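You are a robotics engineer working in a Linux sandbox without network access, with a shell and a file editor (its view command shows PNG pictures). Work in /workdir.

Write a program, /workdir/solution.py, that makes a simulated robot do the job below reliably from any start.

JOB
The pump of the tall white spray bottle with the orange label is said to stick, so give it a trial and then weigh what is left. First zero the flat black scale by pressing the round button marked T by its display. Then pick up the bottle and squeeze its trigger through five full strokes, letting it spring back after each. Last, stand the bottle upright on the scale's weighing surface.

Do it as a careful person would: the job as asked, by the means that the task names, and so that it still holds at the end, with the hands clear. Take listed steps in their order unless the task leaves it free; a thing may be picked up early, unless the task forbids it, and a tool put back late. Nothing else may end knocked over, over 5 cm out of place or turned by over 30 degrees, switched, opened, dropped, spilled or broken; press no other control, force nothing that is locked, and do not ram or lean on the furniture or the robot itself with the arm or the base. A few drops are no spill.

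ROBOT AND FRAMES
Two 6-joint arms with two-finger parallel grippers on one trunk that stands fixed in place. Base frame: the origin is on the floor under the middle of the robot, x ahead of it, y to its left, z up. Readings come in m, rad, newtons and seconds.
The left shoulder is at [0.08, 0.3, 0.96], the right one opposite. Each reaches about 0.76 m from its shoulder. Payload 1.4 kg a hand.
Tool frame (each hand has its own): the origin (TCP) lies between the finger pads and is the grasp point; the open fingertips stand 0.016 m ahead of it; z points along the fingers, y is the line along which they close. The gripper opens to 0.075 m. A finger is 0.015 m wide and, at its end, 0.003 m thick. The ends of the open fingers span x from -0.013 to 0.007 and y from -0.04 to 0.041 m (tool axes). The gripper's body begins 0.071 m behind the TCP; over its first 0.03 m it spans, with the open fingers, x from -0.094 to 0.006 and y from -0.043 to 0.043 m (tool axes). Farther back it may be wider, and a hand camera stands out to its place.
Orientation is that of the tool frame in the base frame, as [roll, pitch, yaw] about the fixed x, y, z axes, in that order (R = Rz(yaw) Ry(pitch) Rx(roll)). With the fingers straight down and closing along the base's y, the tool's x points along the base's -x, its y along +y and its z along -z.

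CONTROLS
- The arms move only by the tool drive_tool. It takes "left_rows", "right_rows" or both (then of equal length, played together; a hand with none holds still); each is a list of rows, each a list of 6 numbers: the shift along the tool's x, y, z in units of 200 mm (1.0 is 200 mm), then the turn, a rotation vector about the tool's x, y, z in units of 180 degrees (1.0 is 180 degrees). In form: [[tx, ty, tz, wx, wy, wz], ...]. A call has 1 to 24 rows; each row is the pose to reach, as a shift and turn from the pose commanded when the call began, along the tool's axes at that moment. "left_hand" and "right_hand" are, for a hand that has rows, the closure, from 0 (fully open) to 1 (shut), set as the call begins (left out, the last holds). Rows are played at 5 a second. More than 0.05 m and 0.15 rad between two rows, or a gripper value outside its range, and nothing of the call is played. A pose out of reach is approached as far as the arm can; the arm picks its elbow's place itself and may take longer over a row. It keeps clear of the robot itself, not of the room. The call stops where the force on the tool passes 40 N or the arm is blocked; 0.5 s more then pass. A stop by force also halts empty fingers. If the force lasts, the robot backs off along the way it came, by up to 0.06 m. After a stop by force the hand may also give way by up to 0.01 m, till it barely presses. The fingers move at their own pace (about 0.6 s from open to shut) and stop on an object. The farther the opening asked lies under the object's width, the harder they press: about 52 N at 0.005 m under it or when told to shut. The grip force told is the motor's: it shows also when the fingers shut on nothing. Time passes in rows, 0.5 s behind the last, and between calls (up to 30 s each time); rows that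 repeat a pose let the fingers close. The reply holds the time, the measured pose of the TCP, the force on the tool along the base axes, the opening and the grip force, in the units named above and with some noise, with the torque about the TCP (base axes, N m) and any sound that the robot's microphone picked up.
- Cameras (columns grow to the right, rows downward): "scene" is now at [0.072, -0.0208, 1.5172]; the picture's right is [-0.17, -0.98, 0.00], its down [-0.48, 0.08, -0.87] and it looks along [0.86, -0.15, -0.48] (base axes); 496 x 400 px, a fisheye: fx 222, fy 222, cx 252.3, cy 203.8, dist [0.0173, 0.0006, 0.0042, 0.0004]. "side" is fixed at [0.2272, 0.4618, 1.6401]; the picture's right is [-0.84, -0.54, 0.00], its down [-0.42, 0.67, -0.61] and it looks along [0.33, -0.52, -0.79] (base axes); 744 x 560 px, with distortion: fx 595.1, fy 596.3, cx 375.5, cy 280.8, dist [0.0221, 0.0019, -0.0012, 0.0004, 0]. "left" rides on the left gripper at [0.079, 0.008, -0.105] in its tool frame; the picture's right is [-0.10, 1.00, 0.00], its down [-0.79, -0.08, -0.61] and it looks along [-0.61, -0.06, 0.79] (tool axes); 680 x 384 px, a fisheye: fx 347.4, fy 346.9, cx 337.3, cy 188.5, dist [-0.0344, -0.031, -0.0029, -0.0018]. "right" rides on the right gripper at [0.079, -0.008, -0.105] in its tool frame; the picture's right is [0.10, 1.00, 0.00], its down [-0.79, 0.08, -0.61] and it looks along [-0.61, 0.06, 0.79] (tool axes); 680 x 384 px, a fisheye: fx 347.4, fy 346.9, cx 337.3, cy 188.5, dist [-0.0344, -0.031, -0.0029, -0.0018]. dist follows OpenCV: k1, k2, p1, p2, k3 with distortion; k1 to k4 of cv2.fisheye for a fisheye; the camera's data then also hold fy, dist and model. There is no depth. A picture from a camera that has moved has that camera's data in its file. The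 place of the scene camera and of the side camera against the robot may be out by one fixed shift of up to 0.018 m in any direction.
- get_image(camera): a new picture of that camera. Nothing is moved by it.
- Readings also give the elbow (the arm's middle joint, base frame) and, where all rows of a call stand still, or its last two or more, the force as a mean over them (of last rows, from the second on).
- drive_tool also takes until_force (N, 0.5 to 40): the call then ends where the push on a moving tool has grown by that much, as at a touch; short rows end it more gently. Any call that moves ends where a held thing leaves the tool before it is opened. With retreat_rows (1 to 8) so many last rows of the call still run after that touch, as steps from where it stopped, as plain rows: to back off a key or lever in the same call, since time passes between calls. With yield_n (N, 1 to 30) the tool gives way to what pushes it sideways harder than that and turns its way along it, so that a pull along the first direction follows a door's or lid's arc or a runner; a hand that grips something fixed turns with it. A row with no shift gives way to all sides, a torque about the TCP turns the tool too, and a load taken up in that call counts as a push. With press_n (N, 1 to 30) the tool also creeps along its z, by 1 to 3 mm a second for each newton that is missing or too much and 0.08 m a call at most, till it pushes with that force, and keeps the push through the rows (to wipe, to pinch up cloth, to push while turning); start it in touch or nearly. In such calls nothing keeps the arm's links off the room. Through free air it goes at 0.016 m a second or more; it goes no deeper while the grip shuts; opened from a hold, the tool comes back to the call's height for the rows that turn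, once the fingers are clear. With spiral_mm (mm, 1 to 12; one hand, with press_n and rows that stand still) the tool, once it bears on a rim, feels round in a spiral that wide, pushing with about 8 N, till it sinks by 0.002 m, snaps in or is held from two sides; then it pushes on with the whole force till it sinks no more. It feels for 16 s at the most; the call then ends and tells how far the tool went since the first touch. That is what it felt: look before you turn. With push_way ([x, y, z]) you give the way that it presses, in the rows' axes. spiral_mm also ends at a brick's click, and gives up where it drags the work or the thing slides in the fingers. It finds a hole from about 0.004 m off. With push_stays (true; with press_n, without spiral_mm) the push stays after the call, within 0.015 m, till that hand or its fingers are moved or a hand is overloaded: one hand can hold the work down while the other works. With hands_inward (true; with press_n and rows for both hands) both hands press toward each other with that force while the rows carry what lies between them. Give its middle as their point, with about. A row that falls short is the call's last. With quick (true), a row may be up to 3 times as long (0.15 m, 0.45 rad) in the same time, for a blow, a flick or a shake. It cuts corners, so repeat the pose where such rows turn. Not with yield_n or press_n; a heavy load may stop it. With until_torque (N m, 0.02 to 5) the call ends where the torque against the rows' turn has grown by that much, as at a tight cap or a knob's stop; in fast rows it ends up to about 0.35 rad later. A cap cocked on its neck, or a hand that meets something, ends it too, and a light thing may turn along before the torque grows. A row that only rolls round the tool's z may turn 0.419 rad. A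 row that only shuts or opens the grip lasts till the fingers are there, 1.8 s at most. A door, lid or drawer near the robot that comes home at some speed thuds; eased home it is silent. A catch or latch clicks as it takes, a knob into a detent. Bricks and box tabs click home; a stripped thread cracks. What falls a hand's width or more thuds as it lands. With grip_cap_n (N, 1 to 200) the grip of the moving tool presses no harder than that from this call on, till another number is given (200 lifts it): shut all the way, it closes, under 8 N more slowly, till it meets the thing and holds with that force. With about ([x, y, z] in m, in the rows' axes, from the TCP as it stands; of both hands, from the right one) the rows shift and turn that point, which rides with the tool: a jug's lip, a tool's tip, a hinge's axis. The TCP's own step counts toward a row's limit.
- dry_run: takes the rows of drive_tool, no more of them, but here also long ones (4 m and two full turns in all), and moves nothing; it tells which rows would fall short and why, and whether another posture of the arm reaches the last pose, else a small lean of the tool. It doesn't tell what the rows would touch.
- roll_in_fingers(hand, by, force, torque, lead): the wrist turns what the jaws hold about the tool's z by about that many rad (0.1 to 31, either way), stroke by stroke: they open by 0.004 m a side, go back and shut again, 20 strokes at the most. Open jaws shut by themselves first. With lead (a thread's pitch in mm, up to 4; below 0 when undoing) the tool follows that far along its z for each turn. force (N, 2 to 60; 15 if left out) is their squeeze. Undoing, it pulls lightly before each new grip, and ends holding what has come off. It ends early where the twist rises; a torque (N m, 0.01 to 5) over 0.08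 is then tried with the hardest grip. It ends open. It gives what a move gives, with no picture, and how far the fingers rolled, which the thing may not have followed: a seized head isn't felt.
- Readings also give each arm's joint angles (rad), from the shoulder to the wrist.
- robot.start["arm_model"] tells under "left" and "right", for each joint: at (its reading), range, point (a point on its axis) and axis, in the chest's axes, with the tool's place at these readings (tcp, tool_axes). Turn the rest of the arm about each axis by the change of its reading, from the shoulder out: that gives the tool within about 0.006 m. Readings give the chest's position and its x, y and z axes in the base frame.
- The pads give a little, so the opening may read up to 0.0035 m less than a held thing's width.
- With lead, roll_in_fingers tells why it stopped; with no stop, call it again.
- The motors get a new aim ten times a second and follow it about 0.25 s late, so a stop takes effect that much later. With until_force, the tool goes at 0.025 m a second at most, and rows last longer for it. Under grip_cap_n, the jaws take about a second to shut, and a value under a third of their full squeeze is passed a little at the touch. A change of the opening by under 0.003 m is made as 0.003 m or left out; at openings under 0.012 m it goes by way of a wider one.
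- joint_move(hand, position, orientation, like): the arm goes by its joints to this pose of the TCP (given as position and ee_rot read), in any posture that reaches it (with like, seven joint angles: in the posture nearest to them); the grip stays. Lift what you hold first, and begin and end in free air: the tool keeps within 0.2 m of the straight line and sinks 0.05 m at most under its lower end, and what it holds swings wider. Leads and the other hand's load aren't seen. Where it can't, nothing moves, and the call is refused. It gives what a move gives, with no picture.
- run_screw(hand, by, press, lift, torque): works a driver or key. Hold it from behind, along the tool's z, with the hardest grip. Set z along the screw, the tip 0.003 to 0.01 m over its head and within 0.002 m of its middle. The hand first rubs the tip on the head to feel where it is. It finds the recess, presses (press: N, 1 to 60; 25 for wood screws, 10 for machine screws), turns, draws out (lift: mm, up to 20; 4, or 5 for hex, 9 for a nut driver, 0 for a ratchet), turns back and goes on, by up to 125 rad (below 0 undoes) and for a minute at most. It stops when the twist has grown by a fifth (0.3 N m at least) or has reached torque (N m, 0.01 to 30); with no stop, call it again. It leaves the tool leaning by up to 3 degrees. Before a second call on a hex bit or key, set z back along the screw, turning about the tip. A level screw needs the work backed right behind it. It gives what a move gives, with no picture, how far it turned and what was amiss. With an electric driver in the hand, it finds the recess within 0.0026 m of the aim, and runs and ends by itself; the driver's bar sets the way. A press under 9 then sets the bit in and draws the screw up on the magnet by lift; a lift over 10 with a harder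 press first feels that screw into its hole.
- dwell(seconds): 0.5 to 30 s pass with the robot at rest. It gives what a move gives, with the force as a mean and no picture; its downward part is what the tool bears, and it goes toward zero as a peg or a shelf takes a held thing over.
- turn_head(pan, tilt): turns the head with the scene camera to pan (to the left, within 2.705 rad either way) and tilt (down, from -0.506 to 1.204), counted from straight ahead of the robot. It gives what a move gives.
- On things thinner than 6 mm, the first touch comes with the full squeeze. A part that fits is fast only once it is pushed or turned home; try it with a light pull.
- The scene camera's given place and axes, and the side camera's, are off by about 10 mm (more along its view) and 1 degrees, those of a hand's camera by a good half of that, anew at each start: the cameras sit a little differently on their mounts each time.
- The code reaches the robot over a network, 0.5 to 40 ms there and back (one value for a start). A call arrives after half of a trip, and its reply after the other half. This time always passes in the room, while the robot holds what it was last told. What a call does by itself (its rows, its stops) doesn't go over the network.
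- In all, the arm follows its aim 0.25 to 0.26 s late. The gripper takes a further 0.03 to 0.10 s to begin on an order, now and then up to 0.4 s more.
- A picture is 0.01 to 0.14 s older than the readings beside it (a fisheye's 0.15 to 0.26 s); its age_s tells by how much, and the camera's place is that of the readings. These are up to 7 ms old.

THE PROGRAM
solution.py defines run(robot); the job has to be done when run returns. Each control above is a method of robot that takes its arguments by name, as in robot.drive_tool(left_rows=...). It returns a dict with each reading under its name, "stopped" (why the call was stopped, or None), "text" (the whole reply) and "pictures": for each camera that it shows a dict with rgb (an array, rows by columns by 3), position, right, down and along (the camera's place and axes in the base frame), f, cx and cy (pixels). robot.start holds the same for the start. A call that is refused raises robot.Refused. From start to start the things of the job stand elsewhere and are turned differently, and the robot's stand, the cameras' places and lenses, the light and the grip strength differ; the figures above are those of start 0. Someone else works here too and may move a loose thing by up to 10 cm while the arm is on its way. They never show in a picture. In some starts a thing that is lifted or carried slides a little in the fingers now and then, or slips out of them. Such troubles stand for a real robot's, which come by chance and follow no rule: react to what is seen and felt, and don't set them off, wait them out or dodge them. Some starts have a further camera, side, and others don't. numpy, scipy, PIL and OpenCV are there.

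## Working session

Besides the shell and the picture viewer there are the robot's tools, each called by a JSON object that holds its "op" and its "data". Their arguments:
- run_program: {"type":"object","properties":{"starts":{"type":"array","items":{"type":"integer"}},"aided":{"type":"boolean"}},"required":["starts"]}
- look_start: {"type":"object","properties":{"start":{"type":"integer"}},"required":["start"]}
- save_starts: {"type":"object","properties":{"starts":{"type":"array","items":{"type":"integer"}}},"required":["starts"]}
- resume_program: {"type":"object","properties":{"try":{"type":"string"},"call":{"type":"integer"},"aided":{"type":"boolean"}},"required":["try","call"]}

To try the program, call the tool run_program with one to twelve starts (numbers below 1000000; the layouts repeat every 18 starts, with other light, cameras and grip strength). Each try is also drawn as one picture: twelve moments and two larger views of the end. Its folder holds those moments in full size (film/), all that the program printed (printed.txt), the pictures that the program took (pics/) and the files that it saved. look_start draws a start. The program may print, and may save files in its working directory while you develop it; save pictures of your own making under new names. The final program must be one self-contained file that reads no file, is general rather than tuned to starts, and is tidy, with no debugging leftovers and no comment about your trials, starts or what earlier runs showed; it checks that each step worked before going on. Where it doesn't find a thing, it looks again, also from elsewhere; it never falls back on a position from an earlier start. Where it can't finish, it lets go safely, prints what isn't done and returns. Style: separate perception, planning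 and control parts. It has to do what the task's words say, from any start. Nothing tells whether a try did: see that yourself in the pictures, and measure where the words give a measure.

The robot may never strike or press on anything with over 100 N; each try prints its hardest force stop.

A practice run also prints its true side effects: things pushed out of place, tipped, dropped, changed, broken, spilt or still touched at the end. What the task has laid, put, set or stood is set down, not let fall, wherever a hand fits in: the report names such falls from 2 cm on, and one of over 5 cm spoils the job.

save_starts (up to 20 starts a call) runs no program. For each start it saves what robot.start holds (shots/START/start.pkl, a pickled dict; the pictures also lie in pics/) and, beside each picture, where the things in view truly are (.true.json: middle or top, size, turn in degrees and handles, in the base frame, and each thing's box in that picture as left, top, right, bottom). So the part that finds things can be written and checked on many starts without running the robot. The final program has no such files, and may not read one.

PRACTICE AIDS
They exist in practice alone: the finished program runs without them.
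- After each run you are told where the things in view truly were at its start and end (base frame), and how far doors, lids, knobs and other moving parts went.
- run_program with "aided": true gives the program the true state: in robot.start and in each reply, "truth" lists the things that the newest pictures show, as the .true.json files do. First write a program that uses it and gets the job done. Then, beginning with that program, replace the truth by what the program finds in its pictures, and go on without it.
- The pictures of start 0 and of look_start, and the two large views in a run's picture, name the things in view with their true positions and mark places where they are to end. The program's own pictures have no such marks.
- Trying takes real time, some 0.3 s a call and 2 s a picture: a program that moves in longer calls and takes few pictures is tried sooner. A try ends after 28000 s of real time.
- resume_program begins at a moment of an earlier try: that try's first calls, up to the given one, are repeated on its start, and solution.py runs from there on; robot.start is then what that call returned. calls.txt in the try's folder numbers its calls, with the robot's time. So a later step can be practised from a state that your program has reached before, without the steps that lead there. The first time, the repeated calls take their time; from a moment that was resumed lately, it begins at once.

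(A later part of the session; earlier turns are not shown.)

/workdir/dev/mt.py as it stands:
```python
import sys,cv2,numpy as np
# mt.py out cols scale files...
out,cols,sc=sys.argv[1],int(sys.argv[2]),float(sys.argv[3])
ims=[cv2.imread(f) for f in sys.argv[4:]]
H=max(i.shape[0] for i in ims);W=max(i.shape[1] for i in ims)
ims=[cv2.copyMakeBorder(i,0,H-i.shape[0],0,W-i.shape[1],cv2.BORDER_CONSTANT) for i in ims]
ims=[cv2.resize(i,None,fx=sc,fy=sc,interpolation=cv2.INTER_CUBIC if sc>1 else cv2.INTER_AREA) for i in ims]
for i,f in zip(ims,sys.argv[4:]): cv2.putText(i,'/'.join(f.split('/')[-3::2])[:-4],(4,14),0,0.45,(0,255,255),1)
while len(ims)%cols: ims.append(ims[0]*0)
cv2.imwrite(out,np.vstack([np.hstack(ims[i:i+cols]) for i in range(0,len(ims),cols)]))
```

{"op": "run_program", "data": {"starts": [612,613,614,615,616,617,618,619,620,621,622,623]}}

```text
start 612: the program ran to its end; ended at 252 s after 145 calls; force stops 0; side effects: none; picture: runs/031_start612/film.png
truly, at the start (base frame, m): parts scale tare button middle [0.579, 0.045, 0.879], slid to -0.0 (shut 0.0, open 0.002); spray bottle middle [0.587, -0.079, 0.995], turned 82.0 degrees; spray bottle trigger middle [0.582, -0.116, 1.085], turned to -0.0 degrees (shut 0.0, open 20.0); parts scale pan top [0.683, 0.1, 0.878], turned -90.0 degrees; big nut middle [0.6, 0.48, 0.864], turned -50.0 degrees; long bolt middle [0.641, 0.531, 0.865], turned 20.0 degrees; parts scale middle [0.665, 0.1, 0.869], turned -90.0 degrees; big nut middle [0.692, 0.505, 0.864], turned -70.0 degrees; big nut middle [0.71, 0.485, 0.864], turned -90.0 degrees; vice screw bar middle [0.46, 0.7, 0.906], turned to 0.0 degrees (shut 0.0, open 200.0); long bolt middle [0.697, 0.568, 0.865], turned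 -138.0 degrees; right workbench drawer middle [0.779, -0.369, 0.735], slid to 0.0 (shut 0.0, open 0.544); wire brush middle [0.806, 0.27, 0.88], turned -88.0 degrees; long bolt middle [0.748, 0.518, 0.865], turned -98.0 degrees; left workbench drawer middle [0.779, 0.369, 0.735], slid to 0.0 (shut 0.0, open 0.544); vice jaw middle [0.535, 0.7, 0.93], slid to 0.0 (shut 0.0, open 0.08)
truly, at the end (base frame, m): parts scale tare button middle [0.579, 0.045, 0.879], slid to -0.0 (shut 0.0, open 0.002); spray bottle middle [0.684, 0.099, 1.013], turned 161.0 degrees; spray bottle trigger middle [0.718, 0.087, 1.103], turned to -0.0 degrees (shut 0.0, open 20.0); parts scale pan top [0.683, 0.1, 0.878], turned -90.0 degrees; big nut middle [0.6, 0.48, 0.864], turned -50.0 degrees; parts scale middle [0.665, 0.1, 0.869], turned -90.0 degrees; long bolt middle [0.641, 0.531, 0.865], turned 20.0 degrees
truly, parts that move: parts scale tare button slides from 0 (shut) to 2 (open) mm: -0 at the start, -0 to 2 on the way, -0 at the end; spray bottle trigger turns from 0 (shut) to 20 (open) degrees: -0 at the start, -0 to 20 on the way, -0 at the end; vice screw bar turns from 0 (shut) to 200 (open) degrees: 0 at the start, 0 to 0 on the way, 0 at the end; right workbench drawer slides from 0 (shut) to 544 (open) mm: 0 at the start, 0 to 0 on the way, 0 at the end; left workbench drawer slides from 0 (shut) to 544 (open) mm: 0 at the start, 0 to 0 on the way, 0 at the end; vice jaw slides from 0 (shut) to 80 (open) mm: 0 at the start, 0 to 0 on the way, 0 at the end; bracket bolt turns from 0 (shut) to 200 (open) degrees: 0 at the start, 0 to 0 on the way, 0 at the end; started nail slides from 0 (shut) to 24 (open) mm: 0 at the start, 0 to 0 on the way, 0 at the end
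Setback: the bottle is not where it was expected
Done.

start 613: the program ran to its end; ended at 293 s after 164 calls; force stops 0; side effects: none; picture: runs/031_start613/film.png
truly, at the start (base frame, m): parts scale tare button middle [0.579, 0.045, 0.879], slid to -0.0 (shut 0.0, open 0.002); spray bottle middle [0.634, -0.199, 0.995], turned -106.0 degrees; spray bottle trigger middle [0.644, -0.163, 1.085], turned to -0.0 degrees (shut 0.0, open 20.0); parts scale pan top [0.683, 0.1, 0.878], turned -90.0 degrees; big nut middle [0.6, 0.48, 0.864], turned -50.0 degrees; long bolt middle [0.641, 0.531, 0.865], turned 20.0 degrees; parts scale middle [0.665, 0.1, 0.869], turned -90.0 degrees; big nut middle [0.692, 0.505, 0.864], turned -70.0 degrees; big nut middle [0.71, 0.485, 0.864], turned -90.0 degrees; long bolt middle [0.697, 0.568, 0.865], turned -138.0 degrees; wire brush middle [0.806, 0.27, 0.88], turned -88.0 degrees; long bolt middle [0.748, 0.518, 0.865], turned -98.0 degrees; left workbench drawer middle [0.779, 0.369, 0.735], slid to 0.0 (shut 0.0, open 0.544); right workbench drawer middle [0.779, -0.369, 0.735], slid to 0.0 (shut 0.0, open 0.544); cross screwdriver middle [0.825, -0.38, 0.875], turned 98.0 degrees
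truly, at the end (base frame, m): parts scale tare button middle [0.579, 0.045, 0.879], slid to -0.0 (shut 0.0, open 0.002); spray bottle middle [0.689, 0.099, 1.013], turned 160.0 degrees; spray bottle trigger middle [0.723, 0.087, 1.103], turned to -0.0 degrees (shut 0.0, open 20.0); parts scale pan top [0.683, 0.1, 0.878], turned -90.0 degrees; big nut middle [0.6, 0.48, 0.864], turned -50.0 degrees; long bolt middle [0.641, 0.531, 0.865], turned 20.0 degrees; parts scale middle [0.665, 0.1, 0.869], turned -90.0 degrees; vice screw bar middle [0.46, 0.7, 0.906], turned to 0.0 degrees (shut 0.0, open 200.0); big nut middle [0.692, 0.505, 0.864], turned -70.0 degrees
truly, parts that move: parts scale tare button slides from 0 (shut) to 2 (open) mm: -0 at the start, -0 to 2 on the way, -0 at the end; spray bottle trigger turns from 0 (shut) to 20 (open) degrees: -0 at the start, -0 to 20 on the way, -0 at the end; left workbench drawer slides from 0 (shut) to 544 (open) mm: 0 at the start, 0 to 0 on the way, 0 at the end; right workbench drawer slides from 0 (shut) to 544 (open) mm: 0 at the start, 0 to 0 on the way, 0 at the end; vice screw bar turns from 0 (shut) to 200 (open) degrees: 0 at the start, 0 to 0 on the way, 0 at the end; bracket bolt turns from 0 (shut) to 200 (open) degrees: 0 at the start, 0 to 0 on the way, 0 at the end; started nail slides from 0 (shut) to 24 (open) mm: 0 at the start, 0 to 0 on the way, 0 at the end; started screw turns from 0 (shut) to 1656 (open) degrees: 0 at the start, 0 to 0 on the way, 0 at the end
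Done.

start 614: the program ran to its end; ended at 560 s after 319 calls; force stops 0; side effects: none; picture: runs/031_start614/film.png
truly, at the start (base frame, m): parts scale tare button middle [0.529, 0.045, 0.879], slid to -0.0 (shut 0.0, open 0.002); spray bottle middle [0.611, -0.135, 0.995], turned -24.0 degrees; spray bottle trigger middle [0.577, -0.12, 1.085], turned to -0.0 degrees (shut 0.0, open 20.0); parts scale pan top [0.633, 0.1, 0.878], turned -90.0 degrees; big nut middle [0.55, 0.48, 0.864], turned -50.0 degrees; long bolt middle [0.591, 0.531, 0.865], turned 20.0 degrees; parts scale middle [0.615, 0.1, 0.869], turned -90.0 degrees; big nut middle [0.642, 0.505, 0.864], turned -70.0 degrees; big nut middle [0.66, 0.485, 0.864], turned -90.0 degrees; wire brush middle [0.756, 0.27, 0.88], turned -88.0 degrees; long bolt middle [0.647, 0.568, 0.865], turned -138.0 degrees; right workbench drawer middle [0.729, -0.369, 0.735], slid to 0.0 (shut 0.0, open 0.544); long bolt middle [0.698, 0.518, 0.865], turned -98.0 degrees; left workbench drawer middle [0.729, 0.369, 0.735], slid to 0.0 (shut 0.0, open 0.544); cross screwdriver middle [0.775, -0.38, 0.875], turned 98.0 degrees; hammer middle [0.798, -0.09, 0.876], turned -93.0 degrees
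truly, at the end (base frame, m): parts scale tare button middle [0.529, 0.045, 0.879], slid to -0.0 (shut 0.0, open 0.002); spray bottle middle [0.636, 0.103, 1.013], turned 160.0 degrees; spray bottle trigger middle [0.67, 0.091, 1.103], turned to -0.0 degrees (shut 0.0, open 20.0); parts scale pan top [0.633, 0.1, 0.878], turned -90.0 degrees; big nut middle [0.55, 0.48, 0.864], turned -50.0 degrees; long bolt middle [0.591, 0.531, 0.865], turned 20.0 degrees; parts scale middle [0.615, 0.1, 0.869], turned -90.0 degrees; big nut middle [0.642, 0.505, 0.864], turned -70.0 degrees; big nut middle [0.66, 0.485, 0.864], turned -90.0 degrees
truly, parts that move: parts scale tare button slides from 0 (shut) to 2 (open) mm: -0 at the start, -0 to 2 on the way, -0 at the end; spray bottle trigger turns from 0 (shut) to 20 (open) degrees: -0 at the start, -0 to 20 on the way, -0 at the end; right workbench drawer slides from 0 (shut) to 544 (open) mm: 0 at the start, 0 to 0 on the way, 0 at the end; left workbench drawer slides from 0 (shut) to 544 (open) mm: 0 at the start, 0 to 0 on the way, 0 at the end; vice screw bar turns from 0 (shut) to 200 (open) degrees: 0 at the start, 0 to 0 on the way, 0 at the end; started screw turns from 0 (shut) to 1656 (open) degrees: 0 at the start, 0 to 0 on the way, 0 at the end; bracket bolt turns from 0 (shut) to 200 (open) degrees: 0 at the start, 0 to 0 on the way, 0 at the end; started nail slides from 0 (shut) to 24 (open) mm: 0 at the start, 0 to 0 on the way, 0 at the end
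Setback: the left arm was stopped: stopped in row 7 (left hand): the held thing left the tool; the commanded pose is now the measured one
Setback: the left arm was stopped: stopped in row 8 (left hand): the held thing left the tool; the commanded pose is now the measured one
Setback: the left arm was stopped: stopped in row 10 (left hand): the held thing left the tool; the commanded pose is now the measured one
Done.

start 615: the program ran to its end; ended at 294 s after 149 calls; force stops 0; side effects: none; picture: runs/031_start615/film.png
truly, at the start (base frame, m): parts scale tare button middle [0.579, 0.095, 0.879], slid to -0.0 (shut 0.0, open 0.002); spray bottle middle [0.614, -0.205, 0.995], turned 176.0 degrees; spray bottle trigger middle [0.651, -0.208, 1.085], turned to -0.0 degrees (shut 0.0, open 20.0); parts scale pan top [0.683, 0.15, 0.878], turned -90.0 degrees; parts scale middle [0.665, 0.15, 0.869], turned -90.0 degrees; big nut middle [0.6, 0.53, 0.864], turned -50.0 degrees; long bolt middle [0.641, 0.581, 0.865], turned 20.0 degrees; big nut middle [0.692, 0.555, 0.864], turned -70.0 degrees; big nut middle [0.71, 0.535, 0.864], turned -90.0 degrees; wire brush middle [0.806, 0.32, 0.88], turned -88.0 degrees; right workbench drawer middle [0.779, -0.319, 0.735], slid to 0.0 (shut 0.0, open 0.544); left workbench drawer middle [0.779, 0.419, 0.735], slid to 0.0 (shut 0.0, open 0.544); cross screwdriver middle [0.825, -0.33, 0.875], turned 98.0 degrees; long bolt middle [0.697, 0.618, 0.865], turned -138.0 degrees; long bolt middle [0.748, 0.568, 0.865], turned -98.0 degrees
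truly, at the end (base frame, m): parts scale tare button middle [0.579, 0.095, 0.879], slid to -0.0 (shut 0.0, open 0.002); spray bottle middle [0.685, 0.147, 1.013], turned 172.0 degrees; spray bottle trigger middle [0.721, 0.142, 1.103], turned to -0.0 degrees (shut 0.0, open 20.0); parts scale pan top [0.683, 0.15, 0.878], turned -90.0 degrees; big nut middle [0.6, 0.53, 0.864], turned -50.0 degrees; parts scale middle [0.665, 0.15, 0.869], turned -90.0 degrees
truly, parts that move: parts scale tare button slides from 0 (shut) to 2 (open) mm: -0 at the start, -0 to 2 on the way, -0 at the end; spray bottle trigger turns from 0 (shut) to 20 (open) degrees: -0 at the start, -0 to 20 on the way, -0 at the end; right workbench drawer slides from 0 (shut) to 544 (open) mm: 0 at the start, 0 to 0 on the way, 0 at the end; left workbench drawer slides from 0 (shut) to 544 (open) mm: 0 at the start, 0 to 0 on the way, 0 at the end; bracket bolt turns from 0 (shut) to 200 (open) degrees: 0 at the start, 0 to 0 on the way, 0 at the end; started nail slides from 0 (shut) to 24 (open) mm: 0 at the start, 0 to 0 on the way, 0 at the end; started screw turns from 0 (shut) to 1656 (open) degrees: 0 at the start, 0 to 0 on the way, 0 at the end; ultrasonic bath power button slides from 0 (shut) to 2 (open) mm: -0 at the start, -0 to -0 on the way, -0 at the end
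Done.

start 616: the program ran to its end; ended at 369 s after 205 calls; force stops 0; side effects: none; picture: runs/031_start616/film.png
truly, at the start (base frame, m): parts scale tare button middle [0.529, 0.045, 0.879], slid to -0.0 (shut 0.0, open 0.002); spray bottle middle [0.566, -0.223, 0.995], turned 33.0 degrees; spray bottle trigger middle [0.535, -0.243, 1.085], turned to -0.0 degrees (shut 0.0, open 20.0); parts scale pan top [0.633, 0.1, 0.878], turned -90.0 degrees; big nut middle [0.55, 0.48, 0.864], turned -50.0 degrees; long bolt middle [0.591, 0.531, 0.865], turned 20.0 degrees; parts scale middle [0.615, 0.1, 0.869], turned -90.0 degrees; big nut middle [0.642, 0.505, 0.864], turned -70.0 degrees; wire brush middle [0.756, 0.27, 0.88], turned -88.0 degrees; long bolt middle [0.647, 0.568, 0.865], turned -138.0 degrees; left workbench drawer middle [0.729, 0.369, 0.735], slid to 0.0 (shut 0.0, open 0.544); long bolt middle [0.698, 0.518, 0.865], turned -98.0 degrees; right workbench drawer middle [0.729, -0.369, 0.735], slid to 0.0 (shut 0.0, open 0.544); cross screwdriver middle [0.775, -0.38, 0.875], turned 98.0 degrees; vice screw bar middle [0.41, 0.7, 0.906], turned to 0.0 degrees (shut 0.0, open 200.0); hammer middle [0.798, -0.09, 0.876], turned -93.0 degrees
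truly, at the end (base frame, m): parts scale tare button middle [0.529, 0.045, 0.879], slid to -0.0 (shut 0.0, open 0.002); spray bottle middle [0.637, 0.104, 1.013], turned 161.0 degrees; spray bottle trigger middle [0.672, 0.092, 1.103], turned to -0.0 degrees (shut 0.0, open 20.0); parts scale pan top [0.633, 0.1, 0.878], turned -90.0 degrees; big nut middle [0.55, 0.48, 0.864], turned -50.0 degrees; parts scale middle [0.615, 0.1, 0.869], turned -90.0 degrees; long bolt middle [0.591, 0.531, 0.865], turned 20.0 degrees; big nut middle [0.642, 0.505, 0.864], turned -70.0 degrees; big nut middle [0.66, 0.485, 0.864], turned -90.0 degrees; vice screw bar middle [0.41, 0.7, 0.906], turned to 0.0 degrees (shut 0.0, open 200.0); vice jaw middle [0.485, 0.7, 0.93], slid to 0.0 (shut 0.0, open 0.08)
truly, parts that move: parts scale tare button slides from 0 (shut) to 2 (open) mm: -0 at the start, -0 to 2 on the way, -0 at the end; spray bottle trigger turns from 0 (shut) to 20 (open) degrees: -0 at the start, -0 to 20 on the way, -0 at the end; left workbench drawer slides from 0 (shut) to 544 (open) mm: 0 at the start, 0 to 0 on the way, 0 at the end; right workbench drawer slides from 0 (shut) to 544 (open) mm: 0 at the start, 0 to 0 on the way, 0 at the end; vice screw bar turns from 0 (shut) to 200 (open) degrees: 0 at the start, 0 to 0 on the way, 0 at the end; vice jaw slides from 0 (shut) to 80 (open) mm: 0 at the start, 0 to 0 on the way, 0 at the end; bracket bolt turns from 0 (shut) to 200 (open) degrees: 0 at the start, 0 to 0 on the way, 0 at the end; started screw turns from 0 (shut) to 1656 (open) degrees: 0 at the start, 0 to 0 on the way, 0 at the end
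Setback: the bottle is not where it was expected
Done.

start 617: the program ran to its end; ended at 371 s after 193 calls; force stops 0; side effects: none; picture: runs/031_start617/film.png
truly, at the start (base frame, m): parts scale tare button middle [0.529, 0.095, 0.879], slid to -0.0 (shut 0.0, open 0.002); spray bottle middle [0.642, -0.155, 0.995], turned -162.0 degrees; spray bottle trigger middle [0.677, -0.144, 1.085], turned to -0.0 degrees (shut 0.0, open 20.0); parts scale pan top [0.633, 0.15, 0.878], turned -90.0 degrees; parts scale middle [0.615, 0.15, 0.869], turned -90.0 degrees; big nut middle [0.55, 0.53, 0.864], turned -50.0 degrees; long bolt middle [0.591, 0.581, 0.865], turned 20.0 degrees; big nut middle [0.66, 0.535, 0.864], turned -90.0 degrees; big nut middle [0.642, 0.555, 0.864], turned -70.0 degrees; wire brush middle [0.756, 0.32, 0.88], turned -88.0 degrees; right workbench drawer middle [0.729, -0.319, 0.735], slid to 0.0 (shut 0.0, open 0.544); left workbench drawer middle [0.729, 0.419, 0.735], slid to 0.0 (shut 0.0, open 0.544); cross screwdriver middle [0.775, -0.33, 0.875], turned 98.0 degrees; long bolt middle [0.698, 0.568, 0.865], turned -98.0 degrees; long bolt middle [0.647, 0.618, 0.865], turned -138.0 degrees; hammer middle [0.798, -0.04, 0.876], turned -93.0 degrees
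truly, at the end (base frame, m): parts scale tare button middle [0.529, 0.095, 0.879], slid to -0.0 (shut 0.0, open 0.002); spray bottle middle [0.637, 0.152, 1.013], turned 160.0 degrees; spray bottle trigger middle [0.671, 0.14, 1.103], turned to -0.0 degrees (shut 0.0, open 20.0); parts scale pan top [0.633, 0.15, 0.878], turned -90.0 degrees; big nut middle [0.55, 0.53, 0.864], turned -50.0 degrees; parts scale middle [0.615, 0.15, 0.869], turned -90.0 degrees; long bolt middle [0.591, 0.581, 0.865], turned 20.0 degrees; big nut middle [0.642, 0.555, 0.864], turned -70.0 degrees; big nut middle [0.66, 0.535, 0.864], turned -90.0 degrees
truly, parts that move: parts scale tare button slides from 0 (shut) to 2 (open) mm: -0 at the start, -0 to 2 on the way, -0 at the end; spray bottle trigger turns from 0 (shut) to 20 (open) degrees: -0 at the start, -0 to 20 on the way, -0 at the end; right workbench drawer slides from 0 (shut) to 544 (open) mm: 0 at the start, 0 to 0 on the way, 0 at the end; left workbench drawer slides from 0 (shut) to 544 (open) mm: 0 at the start, 0 to 0 on the way, 0 at the end; bracket bolt turns from 0 (shut) to 200 (open) degrees: 0 at the start, 0 to 0 on the way, 0 at the end; started nail slides from 0 (shut) to 24 (open) mm: 0 at the start, 0 to 0 on the way, 0 at the end; started screw turns from 0 (shut) to 1656 (open) degrees: 0 at the start, 0 to 0 on the way, 0 at the end; ultrasonic bath timer knob turns from 0 (shut) to 270 (open) degrees: 0 at the start, 0 to 0 on the way, 0 at the end
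Setback: the left arm was stopped: stopped in row 6 (left hand): the held thing left the tool; the commanded pose is now the measured one
Setback: the left arm was stopped: stopped in row 5 (left hand): the held thing left the tool; the commanded pose is now the measured one
Done.

start 618: the program ran to its end; ended at 333 s after 173 calls; force stops 0; side effects: none; picture: runs/031_start618/film.png
truly, at the start (base frame, m): parts scale tare button middle [0.529, -0.005, 0.879], slid to -0.0 (shut 0.0, open 0.002); spray bottle middle [0.643, -0.188, 0.995], turned 151.0 degrees; spray bottle trigger middle [0.675, -0.206, 1.085], turned to -0.0 degrees (shut 0.0, open 20.0); parts scale pan top [0.633, 0.05, 0.878], turned -90.0 degrees; long bolt middle [0.591, 0.481, 0.865], turned 20.0 degrees; big nut middle [0.642, 0.455, 0.864], turned -70.0 degrees; big nut middle [0.66, 0.435, 0.864], turned -90.0 degrees; parts scale middle [0.615, 0.05, 0.869], turned -90.0 degrees; long bolt middle [0.647, 0.518, 0.865], turned -138.0 degrees; long bolt middle [0.698, 0.468, 0.865], turned -98.0 degrees; left workbench drawer middle [0.729, 0.319, 0.735], slid to 0.0 (shut 0.0, open 0.544); wire brush middle [0.756, 0.22, 0.88], turned -88.0 degrees; right workbench drawer middle [0.729, -0.419, 0.735], slid to 0.0 (shut 0.0, open 0.544); long bolt middle [0.732, 0.498, 0.865], turned -76.0 degrees; hammer middle [0.798, -0.14, 0.876], turned -93.0 degrees; cross screwdriver middle [0.775, -0.43, 0.875], turned 98.0 degrees
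truly, at the end (base frame, m): parts scale tare button middle [0.529, -0.005, 0.879], slid to -0.0 (shut 0.0, open 0.002); spray bottle middle [0.637, 0.054, 1.013], turned 162.0 degrees; spray bottle trigger middle [0.672, 0.043, 1.103], turned to -0.0 degrees (shut 0.0, open 20.0); parts scale pan top [0.633, 0.05, 0.878], turned -90.0 degrees; big nut middle [0.55, 0.43, 0.864], turned -50.0 degrees; long bolt middle [0.591, 0.481, 0.865], turned 20.0 degrees; vice screw bar middle [0.41, 0.65, 0.906], turned to 0.0 degrees (shut 0.0, open 200.0); big nut middle [0.642, 0.455, 0.864], turned -70.0 degrees; vice jaw middle [0.485, 0.65, 0.93], slid to 0.0 (shut 0.0, open 0.08); big nut middle [0.66, 0.435, 0.864], turned -90.0 degrees; parts scale middle [0.615, 0.05, 0.869], turned -90.0 degrees; long bolt middle [0.647, 0.518, 0.865], turned -138.0 degrees; long bolt middle [0.698, 0.468, 0.865], turned -98.0 degrees
truly, parts that move: parts scale tare button slides from 0 (shut) to 2 (open) mm: -0 at the start, -0 to 2 on the way, -0 at the end; spray bottle trigger turns from 0 (shut) to 20 (open) degrees: -0 at the start, -0 to 20 on the way, -0 at the end; left workbench drawer slides from 0 (shut) to 544 (open) mm: 0 at the start, 0 to 0 on the way, 0 at the end; right workbench drawer slides from 0 (shut) to 544 (open) mm: 0 at the start, 0 to 0 on the way, 0 at the end; vice screw bar turns from 0 (shut) to 200 (open) degrees: 0 at the start, 0 to 0 on the way, 0 at the end; vice jaw slides from 0 (shut) to 80 (open) mm: 0 at the start, 0 to 0 on the way, 0 at the end; bracket bolt turns from 0 (shut) to 200 (open) degrees: 0 at the start, 0 to 0 on the way, 0 at the end; started nail slides from 0 (shut) to 24 (open) mm: 0 at the start, 0 to 0 on the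 way, 0 at the end
Done.

start 619: the program ran to its end; ended at 288 s after 158 calls; force stops 0; side effects: none; picture: runs/031_start619/film.png
truly, at the start (base frame, m): parts scale tare button middle [0.579, -0.005, 0.879], slid to -0.0 (shut 0.0, open 0.002); spray bottle middle [0.643, -0.144, 0.995], turned 175.0 degrees; spray bottle trigger middle [0.68, -0.148, 1.085], turned to -0.0 degrees (shut 0.0, open 20.0); parts scale pan top [0.683, 0.05, 0.878], turned -90.0 degrees; big nut middle [0.6, 0.43, 0.864], turned -50.0 degrees; big nut middle [0.692, 0.455, 0.864], turned -70.0 degrees; big nut middle [0.71, 0.435, 0.864], turned -90.0 degrees; vice screw bar middle [0.46, 0.65, 0.906], turned to 0.0 degrees (shut 0.0, open 200.0); parts scale middle [0.665, 0.05, 0.869], turned -90.0 degrees; vice jaw middle [0.535, 0.65, 0.93], slid to 0.0 (shut 0.0, open 0.08); long bolt middle [0.748, 0.468, 0.865], turned -98.0 degrees; left workbench drawer middle [0.779, 0.319, 0.735], slid to 0.0 (shut 0.0, open 0.544); right workbench drawer middle [0.779, -0.419, 0.735], slid to 0.0 (shut 0.0, open 0.544); wire brush middle [0.806, 0.22, 0.88], turned -88.0 degrees; long bolt middle [0.782, 0.498, 0.865], turned -76.0 degrees; hammer middle [0.848, -0.14, 0.876], turned -93.0 degrees
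truly, at the end (base frame, m): parts scale tare button middle [0.579, -0.005, 0.879], slid to -0.0 (shut 0.0, open 0.002); spray bottle middle [0.686, 0.053, 1.013], turned 160.0 degrees; spray bottle trigger middle [0.721, 0.041, 1.103], turned to -0.0 degrees (shut 0.0, open 20.0); parts scale pan top [0.683, 0.05, 0.878], turned -90.0 degrees; big nut middle [0.6, 0.43, 0.864], turned -50.0 degrees; vice screw bar middle [0.46, 0.65, 0.906], turned to 0.0 degrees (shut 0.0, open 200.0); long bolt middle [0.641, 0.481, 0.865], turned 20.0 degrees; vice jaw middle [0.535, 0.65, 0.93], slid to 0.0 (shut 0.0, open 0.08); big nut middle [0.692, 0.455, 0.864], turned -70.0 degrees
truly, parts that move: parts scale tare button slides from 0 (shut) to 2 (open) mm: -0 at the start, -0 to 2 on the way, -0 at the end; spray bottle trigger turns from 0 (shut) to 20 (open) degrees: -0 at the start, -0 to 20 on the way, -0 at the end; vice screw bar turns from 0 (shut) to 200 (open) degrees: 0 at the start, 0 to 0 on the way, 0 at the end; vice jaw slides from 0 (shut) to 80 (open) mm: 0 at the start, 0 to 0 on the way, 0 at the end; left workbench drawer slides from 0 (shut) to 544 (open) mm: 0 at the start, 0 to 0 on the way, 0 at the end; right workbench drawer slides from 0 (shut) to 544 (open) mm: 0 at the start, 0 to 0 on the way, 0 at the end; bracket bolt turns from 0 (shut) to 200 (open) degrees: 0 at the start, 0 to 0 on the way, 0 at the end; started screw turns from 0 (shut) to 1656 (open) degrees: 0 at the start, 0 to 0 on the way, 0 at the end
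Done.

start 620: the program ran to its end; ended at 319 s after 181 calls; force stops 0; side effects: none; picture: runs/031_start620/film.png
truly, at the start (base frame, m): parts scale tare button middle [0.579, 0.045, 0.879], slid to -0.0 (shut 0.0, open 0.002); spray bottle middle [0.655, -0.229, 0.995], turned -19.0 degrees; spray bottle trigger middle [0.62, -0.218, 1.085], turned to -0.0 degrees (shut 0.0, open 20.0); parts scale pan top [0.683, 0.1, 0.878], turned -90.0 degrees; big nut middle [0.6, 0.48, 0.864], turned -50.0 degrees; long bolt middle [0.641, 0.531, 0.865], turned 20.0 degrees; parts scale middle [0.665, 0.1, 0.869], turned -90.0 degrees; big nut middle [0.692, 0.505, 0.864], turned -70.0 degrees; big nut middle [0.71, 0.485, 0.864], turned -90.0 degrees; vice screw bar middle [0.46, 0.7, 0.906], turned to 0.0 degrees (shut 0.0, open 200.0); long bolt middle [0.697, 0.568, 0.865], turned -138.0 degrees; wire brush middle [0.806, 0.27, 0.88], turned -88.0 degrees; long bolt middle [0.748, 0.518, 0.865], turned -98.0 degrees; left workbench drawer middle [0.779, 0.369, 0.735], slid to 0.0 (shut 0.0, open 0.544); right workbench drawer middle [0.779, -0.369, 0.735], slid to 0.0 (shut 0.0, open 0.544); vice jaw middle [0.535, 0.7, 0.93], slid to 0.0 (shut 0.0, open 0.08)
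truly, at the end (base frame, m): parts scale tare button middle [0.579, 0.045, 0.879], slid to -0.0 (shut 0.0, open 0.002); spray bottle middle [0.685, 0.103, 1.013], turned 161.0 degrees; spray bottle trigger middle [0.719, 0.091, 1.103], turned to -0.0 degrees (shut 0.0, open 20.0); parts scale pan top [0.683, 0.1, 0.878], turned -90.0 degrees; big nut middle [0.6, 0.48, 0.864], turned -50.0 degrees; long bolt middle [0.641, 0.531, 0.865], turned 20.0 degrees; parts scale middle [0.665, 0.1, 0.869], turned -90.0 degrees; vice screw bar middle [0.46, 0.7, 0.906], turned to 0.0 degrees (shut 0.0, open 200.0)
truly, parts that move: parts scale tare button slides from 0 (shut) to 2 (open) mm: -0 at the start, -0 to 2 on the way, -0 at the end; spray bottle trigger turns from 0 (shut) to 20 (open) degrees: -0 at the start, -0 to 20 on the way, -0 at the end; vice screw bar turns from 0 (shut) to 200 (open) degrees: 0 at the start, 0 to 0 on the way, 0 at the end; left workbench drawer slides from 0 (shut) to 544 (open) mm: 0 at the start, 0 to 0 on the way, 0 at the end; right workbench drawer slides from 0 (shut) to 544 (open) mm: 0 at the start, 0 to 0 on the way, 0 at the end; vice jaw slides from 0 (shut) to 80 (open) mm: 0 at the start, 0 to 0 on the way, 0 at the end; bracket bolt turns from 0 (shut) to 200 (open) degrees: 0 at the start, 0 to 0 on the way, 0 at the end; started screw turns from 0 (shut) to 1656 (open) degrees: 0 at the start, 0 to 0 on the way, 0 at the end
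Done.

start 621: the program ran to its end; ended at 269 s after 145 calls; force stops 0; side effects: none; picture: runs/031_start621/film.png
truly, at the start (base frame, m): parts scale tare button middle [0.579, 0.095, 0.879], slid to -0.0 (shut 0.0, open 0.002); spray bottle middle [0.591, -0.103, 0.995], turned -137.0 degrees; spray bottle trigger middle [0.618, -0.078, 1.085], turned to -0.0 degrees (shut 0.0, open 20.0); parts scale pan top [0.683, 0.15, 0.878], turned -90.0 degrees; big nut middle [0.6, 0.53, 0.864], turned -50.0 degrees; parts scale middle [0.665, 0.15, 0.869], turned -90.0 degrees; long bolt middle [0.641, 0.581, 0.865], turned 20.0 degrees; big nut middle [0.692, 0.555, 0.864], turned -70.0 degrees; big nut middle [0.71, 0.535, 0.864], turned -90.0 degrees; wire brush middle [0.806, 0.32, 0.88], turned -88.0 degrees; right workbench drawer middle [0.779, -0.319, 0.735], slid to 0.0 (shut 0.0, open 0.544); left workbench drawer middle [0.779, 0.419, 0.735], slid to 0.0 (shut 0.0, open 0.544); cross screwdriver middle [0.825, -0.33, 0.875], turned 98.0 degrees; long bolt middle [0.697, 0.618, 0.865], turned -138.0 degrees; long bolt middle [0.748, 0.568, 0.865], turned -98.0 degrees
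truly, at the end (base frame, m): parts scale tare button middle [0.579, 0.095, 0.879], slid to -0.0 (shut 0.0, open 0.002); spray bottle middle [0.688, 0.154, 1.013], turned 161.0 degrees; spray bottle trigger middle [0.723, 0.143, 1.103], turned to -0.0 degrees (shut 0.0, open 20.0); parts scale pan top [0.683, 0.15, 0.878], turned -90.0 degrees; big nut middle [0.6, 0.53, 0.864], turned -50.0 degrees; parts scale middle [0.665, 0.15, 0.869], turned -90.0 degrees; long bolt middle [0.641, 0.581, 0.865], turned 20.0 degrees
truly, parts that move: parts scale tare button slides from 0 (shut) to 2 (open) mm: -0 at the start, -0 to 2 on the way, -0 at the end; spray bottle trigger turns from 0 (shut) to 20 (open) degrees: -0 at the start, -0 to 20 on the way, -0 at the end; right workbench drawer slides from 0 (shut) to 544 (open) mm: 0 at the start, 0 to 0 on the way, 0 at the end; left workbench drawer slides from 0 (shut) to 544 (open) mm: 0 at the start, 0 to 0 on the way, 0 at the end; bracket bolt turns from 0 (shut) to 200 (open) degrees: 0 at the start, 0 to 0 on the way, 0 at the end; started screw turns from 0 (shut) to 1656 (open) degrees: 0 at the start, 0 to 0 on the way, 0 at the end; started nail slides from 0 (shut) to 24 (open) mm: 0 at the start, 0 to 0 on the way, 0 at the end; ultrasonic bath timer knob turns from 0 (shut) to 270 (open) degrees: 0 at the start, 0 to 0 on the way, 0 at the end
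Done.

start 622: the program ran to its end; ended at 435 s after 215 calls; force stops 0; side effects: none; picture: runs/031_start622/film.png
truly, at the start (base frame, m): parts scale tare button middle [0.579, -0.005, 0.879], slid to -0.0 (shut 0.0, open 0.002); spray bottle middle [0.644, -0.172, 0.995], turned -151.0 degrees; spray bottle trigger middle [0.676, -0.154, 1.085], turned to -0.0 degrees (shut 0.0, open 20.0); parts scale pan top [0.683, 0.05, 0.878], turned -90.0 degrees; big nut middle [0.6, 0.43, 0.864], turned -50.0 degrees; long bolt middle [0.641, 0.481, 0.865], turned 20.0 degrees; big nut middle [0.692, 0.455, 0.864], turned -70.0 degrees; big nut middle [0.71, 0.435, 0.864], turned -90.0 degrees; vice screw bar middle [0.46, 0.65, 0.906], turned to 0.0 degrees (shut 0.0, open 200.0); parts scale middle [0.665, 0.05, 0.869], turned -90.0 degrees; long bolt middle [0.697, 0.518, 0.865], turned -138.0 degrees; vice jaw middle [0.535, 0.65, 0.93], slid to 0.0 (shut 0.0, open 0.08); long bolt middle [0.748, 0.468, 0.865], turned -98.0 degrees; left workbench drawer middle [0.779, 0.319, 0.735], slid to 0.0 (shut 0.0, open 0.544); wire brush middle [0.806, 0.22, 0.88], turned -88.0 degrees; right workbench drawer middle [0.779, -0.419, 0.735], slid to 0.0 (shut 0.0, open 0.544)
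truly, at the end (base frame, m): parts scale tare button middle [0.579, -0.005, 0.879], slid to -0.0 (shut 0.0, open 0.002); spray bottle middle [0.692, 0.053, 1.013], turned 160.0 degrees; spray bottle trigger middle [0.727, 0.041, 1.103], turned to -0.0 degrees (shut 0.0, open 20.0); parts scale pan top [0.683, 0.05, 0.878], turned -90.0 degrees; big nut middle [0.6, 0.43, 0.864], turned -50.0 degrees; long bolt middle [0.641, 0.481, 0.865], turned 20.0 degrees; vice jaw middle [0.535, 0.65, 0.93], slid to 0.0 (shut 0.0, open 0.08); big nut middle [0.692, 0.455, 0.864], turned -70.0 degrees; big nut middle [0.71, 0.435, 0.864], turned -90.0 degrees
truly, parts that move: parts scale tare button slides from 0 (shut) to 2 (open) mm: -0 at the start, -0 to 1.4 on the way, -0 at the end; spray bottle trigger turns from 0 (shut) to 20 (open) degrees: -0 at the start, -0 to 20 on the way, -0 at the end; vice screw bar turns from 0 (shut) to 200 (open) degrees: 0 at the start, 0 to 0 on the way, 0 at the end; vice jaw slides from 0 (shut) to 80 (open) mm: 0 at the start, 0 to 0 on the way, 0 at the end; left workbench drawer slides from 0 (shut) to 544 (open) mm: 0 at the start, 0 to 0 on the way, 0 at the end; right workbench drawer slides from 0 (shut) to 544 (open) mm: 0 at the start, 0 to 0 on the way, 0 at the end; bracket bolt turns from 0 (shut) to 200 (open) degrees: 0 at the start, 0 to 0 on the way, 0 at the end; started screw turns from 0 (shut) to 1656 (open) degrees: 0 at the start, 0 to 0 on the way, 0 at the end
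Setback: the right arm was stopped: stopped in row 7 (right hand): the held thing left the tool; the commanded pose is now the measured one
Done.

start 623: the program ran to its end; ended at 301 s after 172 calls; force stops 0; side effects: none; picture: runs/031_start623/film.png
truly, at the start (base frame, m): parts scale tare button middle [0.529, 0.045, 0.879], slid to -0.0 (shut 0.0, open 0.002); spray bottle middle [0.556, -0.068, 0.995], turned 10.0 degrees; spray bottle trigger middle [0.519, -0.075, 1.085], turned to -0.0 degrees (shut 0.0, open 20.0); parts scale pan top [0.633, 0.1, 0.878], turned -90.0 degrees; long bolt middle [0.591, 0.531, 0.865], turned 20.0 degrees; parts scale middle [0.615, 0.1, 0.869], turned -90.0 degrees; big nut middle [0.642, 0.505, 0.864], turned -70.0 degrees; big nut middle [0.66, 0.485, 0.864], turned -90.0 degrees; wire brush middle [0.756, 0.27, 0.88], turned -88.0 degrees; long bolt middle [0.647, 0.568, 0.865], turned -138.0 degrees; right workbench drawer middle [0.729, -0.369, 0.735], slid to 0.0 (shut 0.0, open 0.544); left workbench drawer middle [0.729, 0.369, 0.735], slid to 0.0 (shut 0.0, open 0.544); long bolt middle [0.698, 0.518, 0.865], turned -98.0 degrees; cross screwdriver middle [0.775, -0.38, 0.875], turned 98.0 degrees; vice screw bar middle [0.41, 0.7, 0.906], turned to 0.0 degrees (shut 0.0, open 200.0); hammer middle [0.798, -0.09, 0.876], turned -93.0 degrees
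truly, at the end (base frame, m): parts scale tare button middle [0.529, 0.045, 0.879], slid to -0.0 (shut 0.0, open 0.002); spray bottle middle [0.64, 0.102, 1.013], turned 162.0 degrees; spray bottle trigger middle [0.675, 0.091, 1.103], turned to -0.0 degrees (shut 0.0, open 20.0); parts scale pan top [0.633, 0.1, 0.878], turned -90.0 degrees; big nut middle [0.55, 0.48, 0.864], turned -50.0 degrees; parts scale middle [0.615, 0.1, 0.869], turned -90.0 degrees; long bolt middle [0.591, 0.531, 0.865], turned 20.0 degrees; big nut middle [0.642, 0.505, 0.864], turned -70.0 degrees; big nut middle [0.66, 0.485, 0.864], turned -90.0 degrees; vice screw bar middle [0.41, 0.7, 0.906], turned to 0.0 degrees (shut 0.0, open 200.0); vice jaw middle [0.485, 0.7, 0.93], slid to 0.0 (shut 0.0, open 0.08)
truly, parts that move: parts scale tare button slides from 0 (shut) to 2 (open) mm: -0 at the start, -0 to 2 on the way, -0 at the end; spray bottle trigger turns from 0 (shut) to 20 (open) degrees: -0 at the start, -0 to 20 on the way, -0 at the end; right workbench drawer slides from 0 (shut) to 544 (open) mm: 0 at the start, 0 to 0 on the way, 0 at the end; left workbench drawer slides from 0 (shut) to 544 (open) mm: 0 at the start, 0 to 0 on the way, 0 at the end; vice screw bar turns from 0 (shut) to 200 (open) degrees: 0 at the start, 0 to 0 on the way, 0 at the end; vice jaw slides from 0 (shut) to 80 (open) mm: 0 at the start, 0 to 0 on the way, 0 at the end; bracket bolt turns from 0 (shut) to 200 (open) degrees: 0 at the start, 0 to 0 on the way, 0 at the end; started nail slides from 0 (shut) to 24 (open) mm: 0 at the start, 0 to 0 on the way, 0 at the end
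Setback: the bottle is not where it was expected
Setback: the bottle is not where it was expected
Done.
```

```bash
cd /workdir && md5sum solution.py; ls runs/031_start622 runs/031_start622/film | tr '\n' ' '; echo; ls runs/031_start622/pics | tr '\n' ' '; echo; sed -n 1,32p runs/031_start622/calls.txt | cut -c1-220; for d in runs/031_start*; do echo $d $(grep -ci click $d/calls.txt) $(grep -ci thud $d/calls.txt); done
```

```text
2a1471c563c02fc66604f7a0313ba644  solution.py
runs/031_start622: calls.txt film film.png pics printed.txt solution.py  runs/031_start622/film: 00_0s.png 01_23s.png 02_48s.png 03_67s.png 04_90s.png 05_118s.png 06_148s.png 07_190s.png 08_246s.png 09_287s.png 10_361s.png 11_435s.png 
000_left.json 000_left.png 000_right.json 000_right.png 000_scene.json 000_scene.png 000_side.json 000_side.png 004_left.json 004_left.png 005_right.json 005_right.png 007_scene.json 007_scene.png 010_right.json 010_right.png 014_right.json 014_right.png 018_right.json 018_right.png 033_scene.json 033_scene.png 036_right.json 036_right.png 039_right.json 039_right.png 041_right.json 041_right.png 045_right.json 045_right.png 047_right.json 047_right.png 052_right.json 052_right.png 054_right.json 054_right.png 065_scene.json 065_scene.png 068_right.json 068_right.png 071_right.json 071_right.png 073_right.json 073_right.png 077_right.json 077_right.png 080_right.json 080_right.png 083_right.json 083_right.png 086_right.json 086_right.png 092_right.json 092_right.png 096_right.json 096_right.png 104_scene.json 104_scene.png 107_right.json 107_right.png 111_left.json 111_left.png 115_right.json 115_right.png 119_scene.json 119_scene.png 121_right.json 121_right.png 124_right.json 124_right.png 126_right.json 126_right.png 128_right.json 128_right.png 130_right.json 130_right.png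 132_right.json 132_right.png 134_right.json 134_right.png 141_right.json 141_right.png 143_right.json 143_right.png 151_scene.json 151_scene.png 153_right.json 153_right.png 157_left.json 157_left.png 159_left.json 159_left.png 161_left.json 161_left.png 163_left.json 163_left.png 165_left.json 165_left.png 168_left.json 168_left.png 171_left.json 171_left.png 176_left.json 176_left.png 179_left.json 179_left.png 183_left.json 183_left.png 185_right.json 185_right.png 187_right.json 187_right.png 190_right.json 190_right.png 194_right.json 194_right.png 200_right.json 200_right.png 204_right.json 204_right.png 209_right.json 209_right.png 213_right.json 213_right.png 220_right.json 220_right.png 224_right.json 224_right.png 228_left.json 228_left.png 230_right.json 230_right.png 233_left.json 233_left.png 235_right.json 235_right.png 243_scene.json 243_scene.png 246_left.json 246_left.png 248_left.json 248_left.png 
1 3.3 s drive_tool
2 6.5 s drive_tool
3 6.5 s get_image
4 6.6 s get_image
5 7.9 s turn_head
6 7.9 s get_image
7 17.1 s drive_tool
8 17.1 s get_image
9 23.1 s drive_tool
10 26.7 s drive_tool
11 26.7 s get_image
12 31.0 s drive_tool
13 31.9 s drive_tool
14 31.9 s get_image
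15 33.9 s drive_tool
16 34.9 s drive_tool
17 35.8 s drive_tool
18 36.7 s drive_tool
19 37.6 s drive_tool
20 39.2 s drive_tool
21 40.7 s drive_tool
22 42.2 s drive_tool
23 44.4 s drive_tool
24 47.9 s drive_tool
25 48.9 s turn_head
26 48.9 s get_image
27 58.8 s drive_tool
28 58.8 s get_image
29 67.4 s drive_tool
30 67.4 s get_image
31 70.5 s drive_tool
32 70.6 s get_image
runs/031_start612 0 0
runs/031_start613 0 0
runs/031_start614 0 0
runs/031_start615 0 0
runs/031_start616 0 0
runs/031_start617 0 0
runs/031_start618 0 0
runs/031_start619 0 0
runs/031_start620 0 0
runs/031_start621 0 0
runs/031_start622 0 0
runs/031_start623 0 0
```

View /workdir/runs/031_start622/film.png

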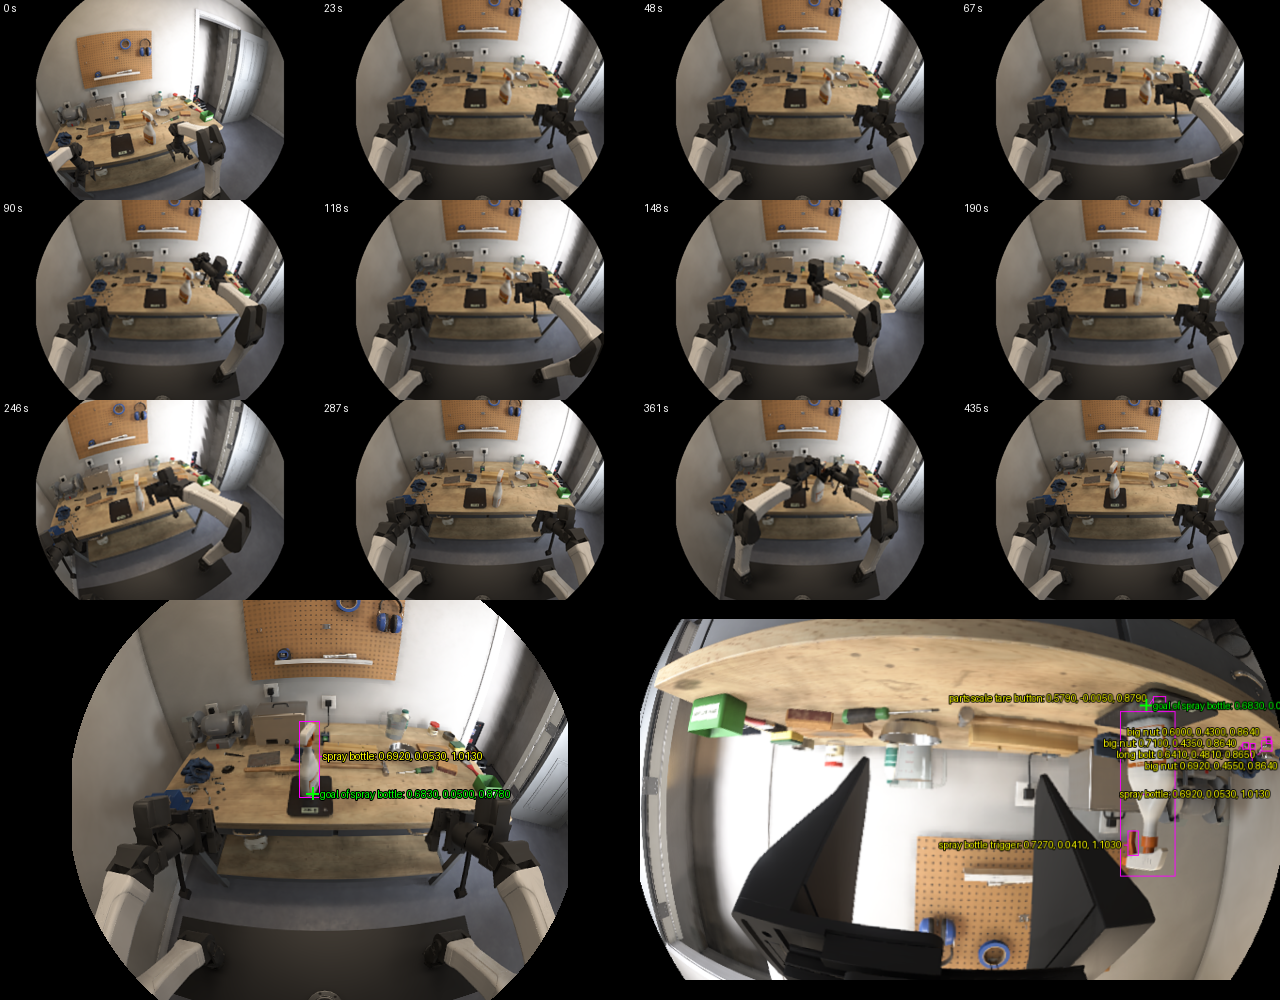

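```bash
cd /workdir; rm -f v/a.png; python3 dev/mt.py v/a.png 2 1.0 runs/031_start622/pics/014_right.png runs/031_start622/pics/018_right.png runs/031_start622/pics/230_right.png runs/031_start622/pics/248_left.png
```

```text
(no output)
```

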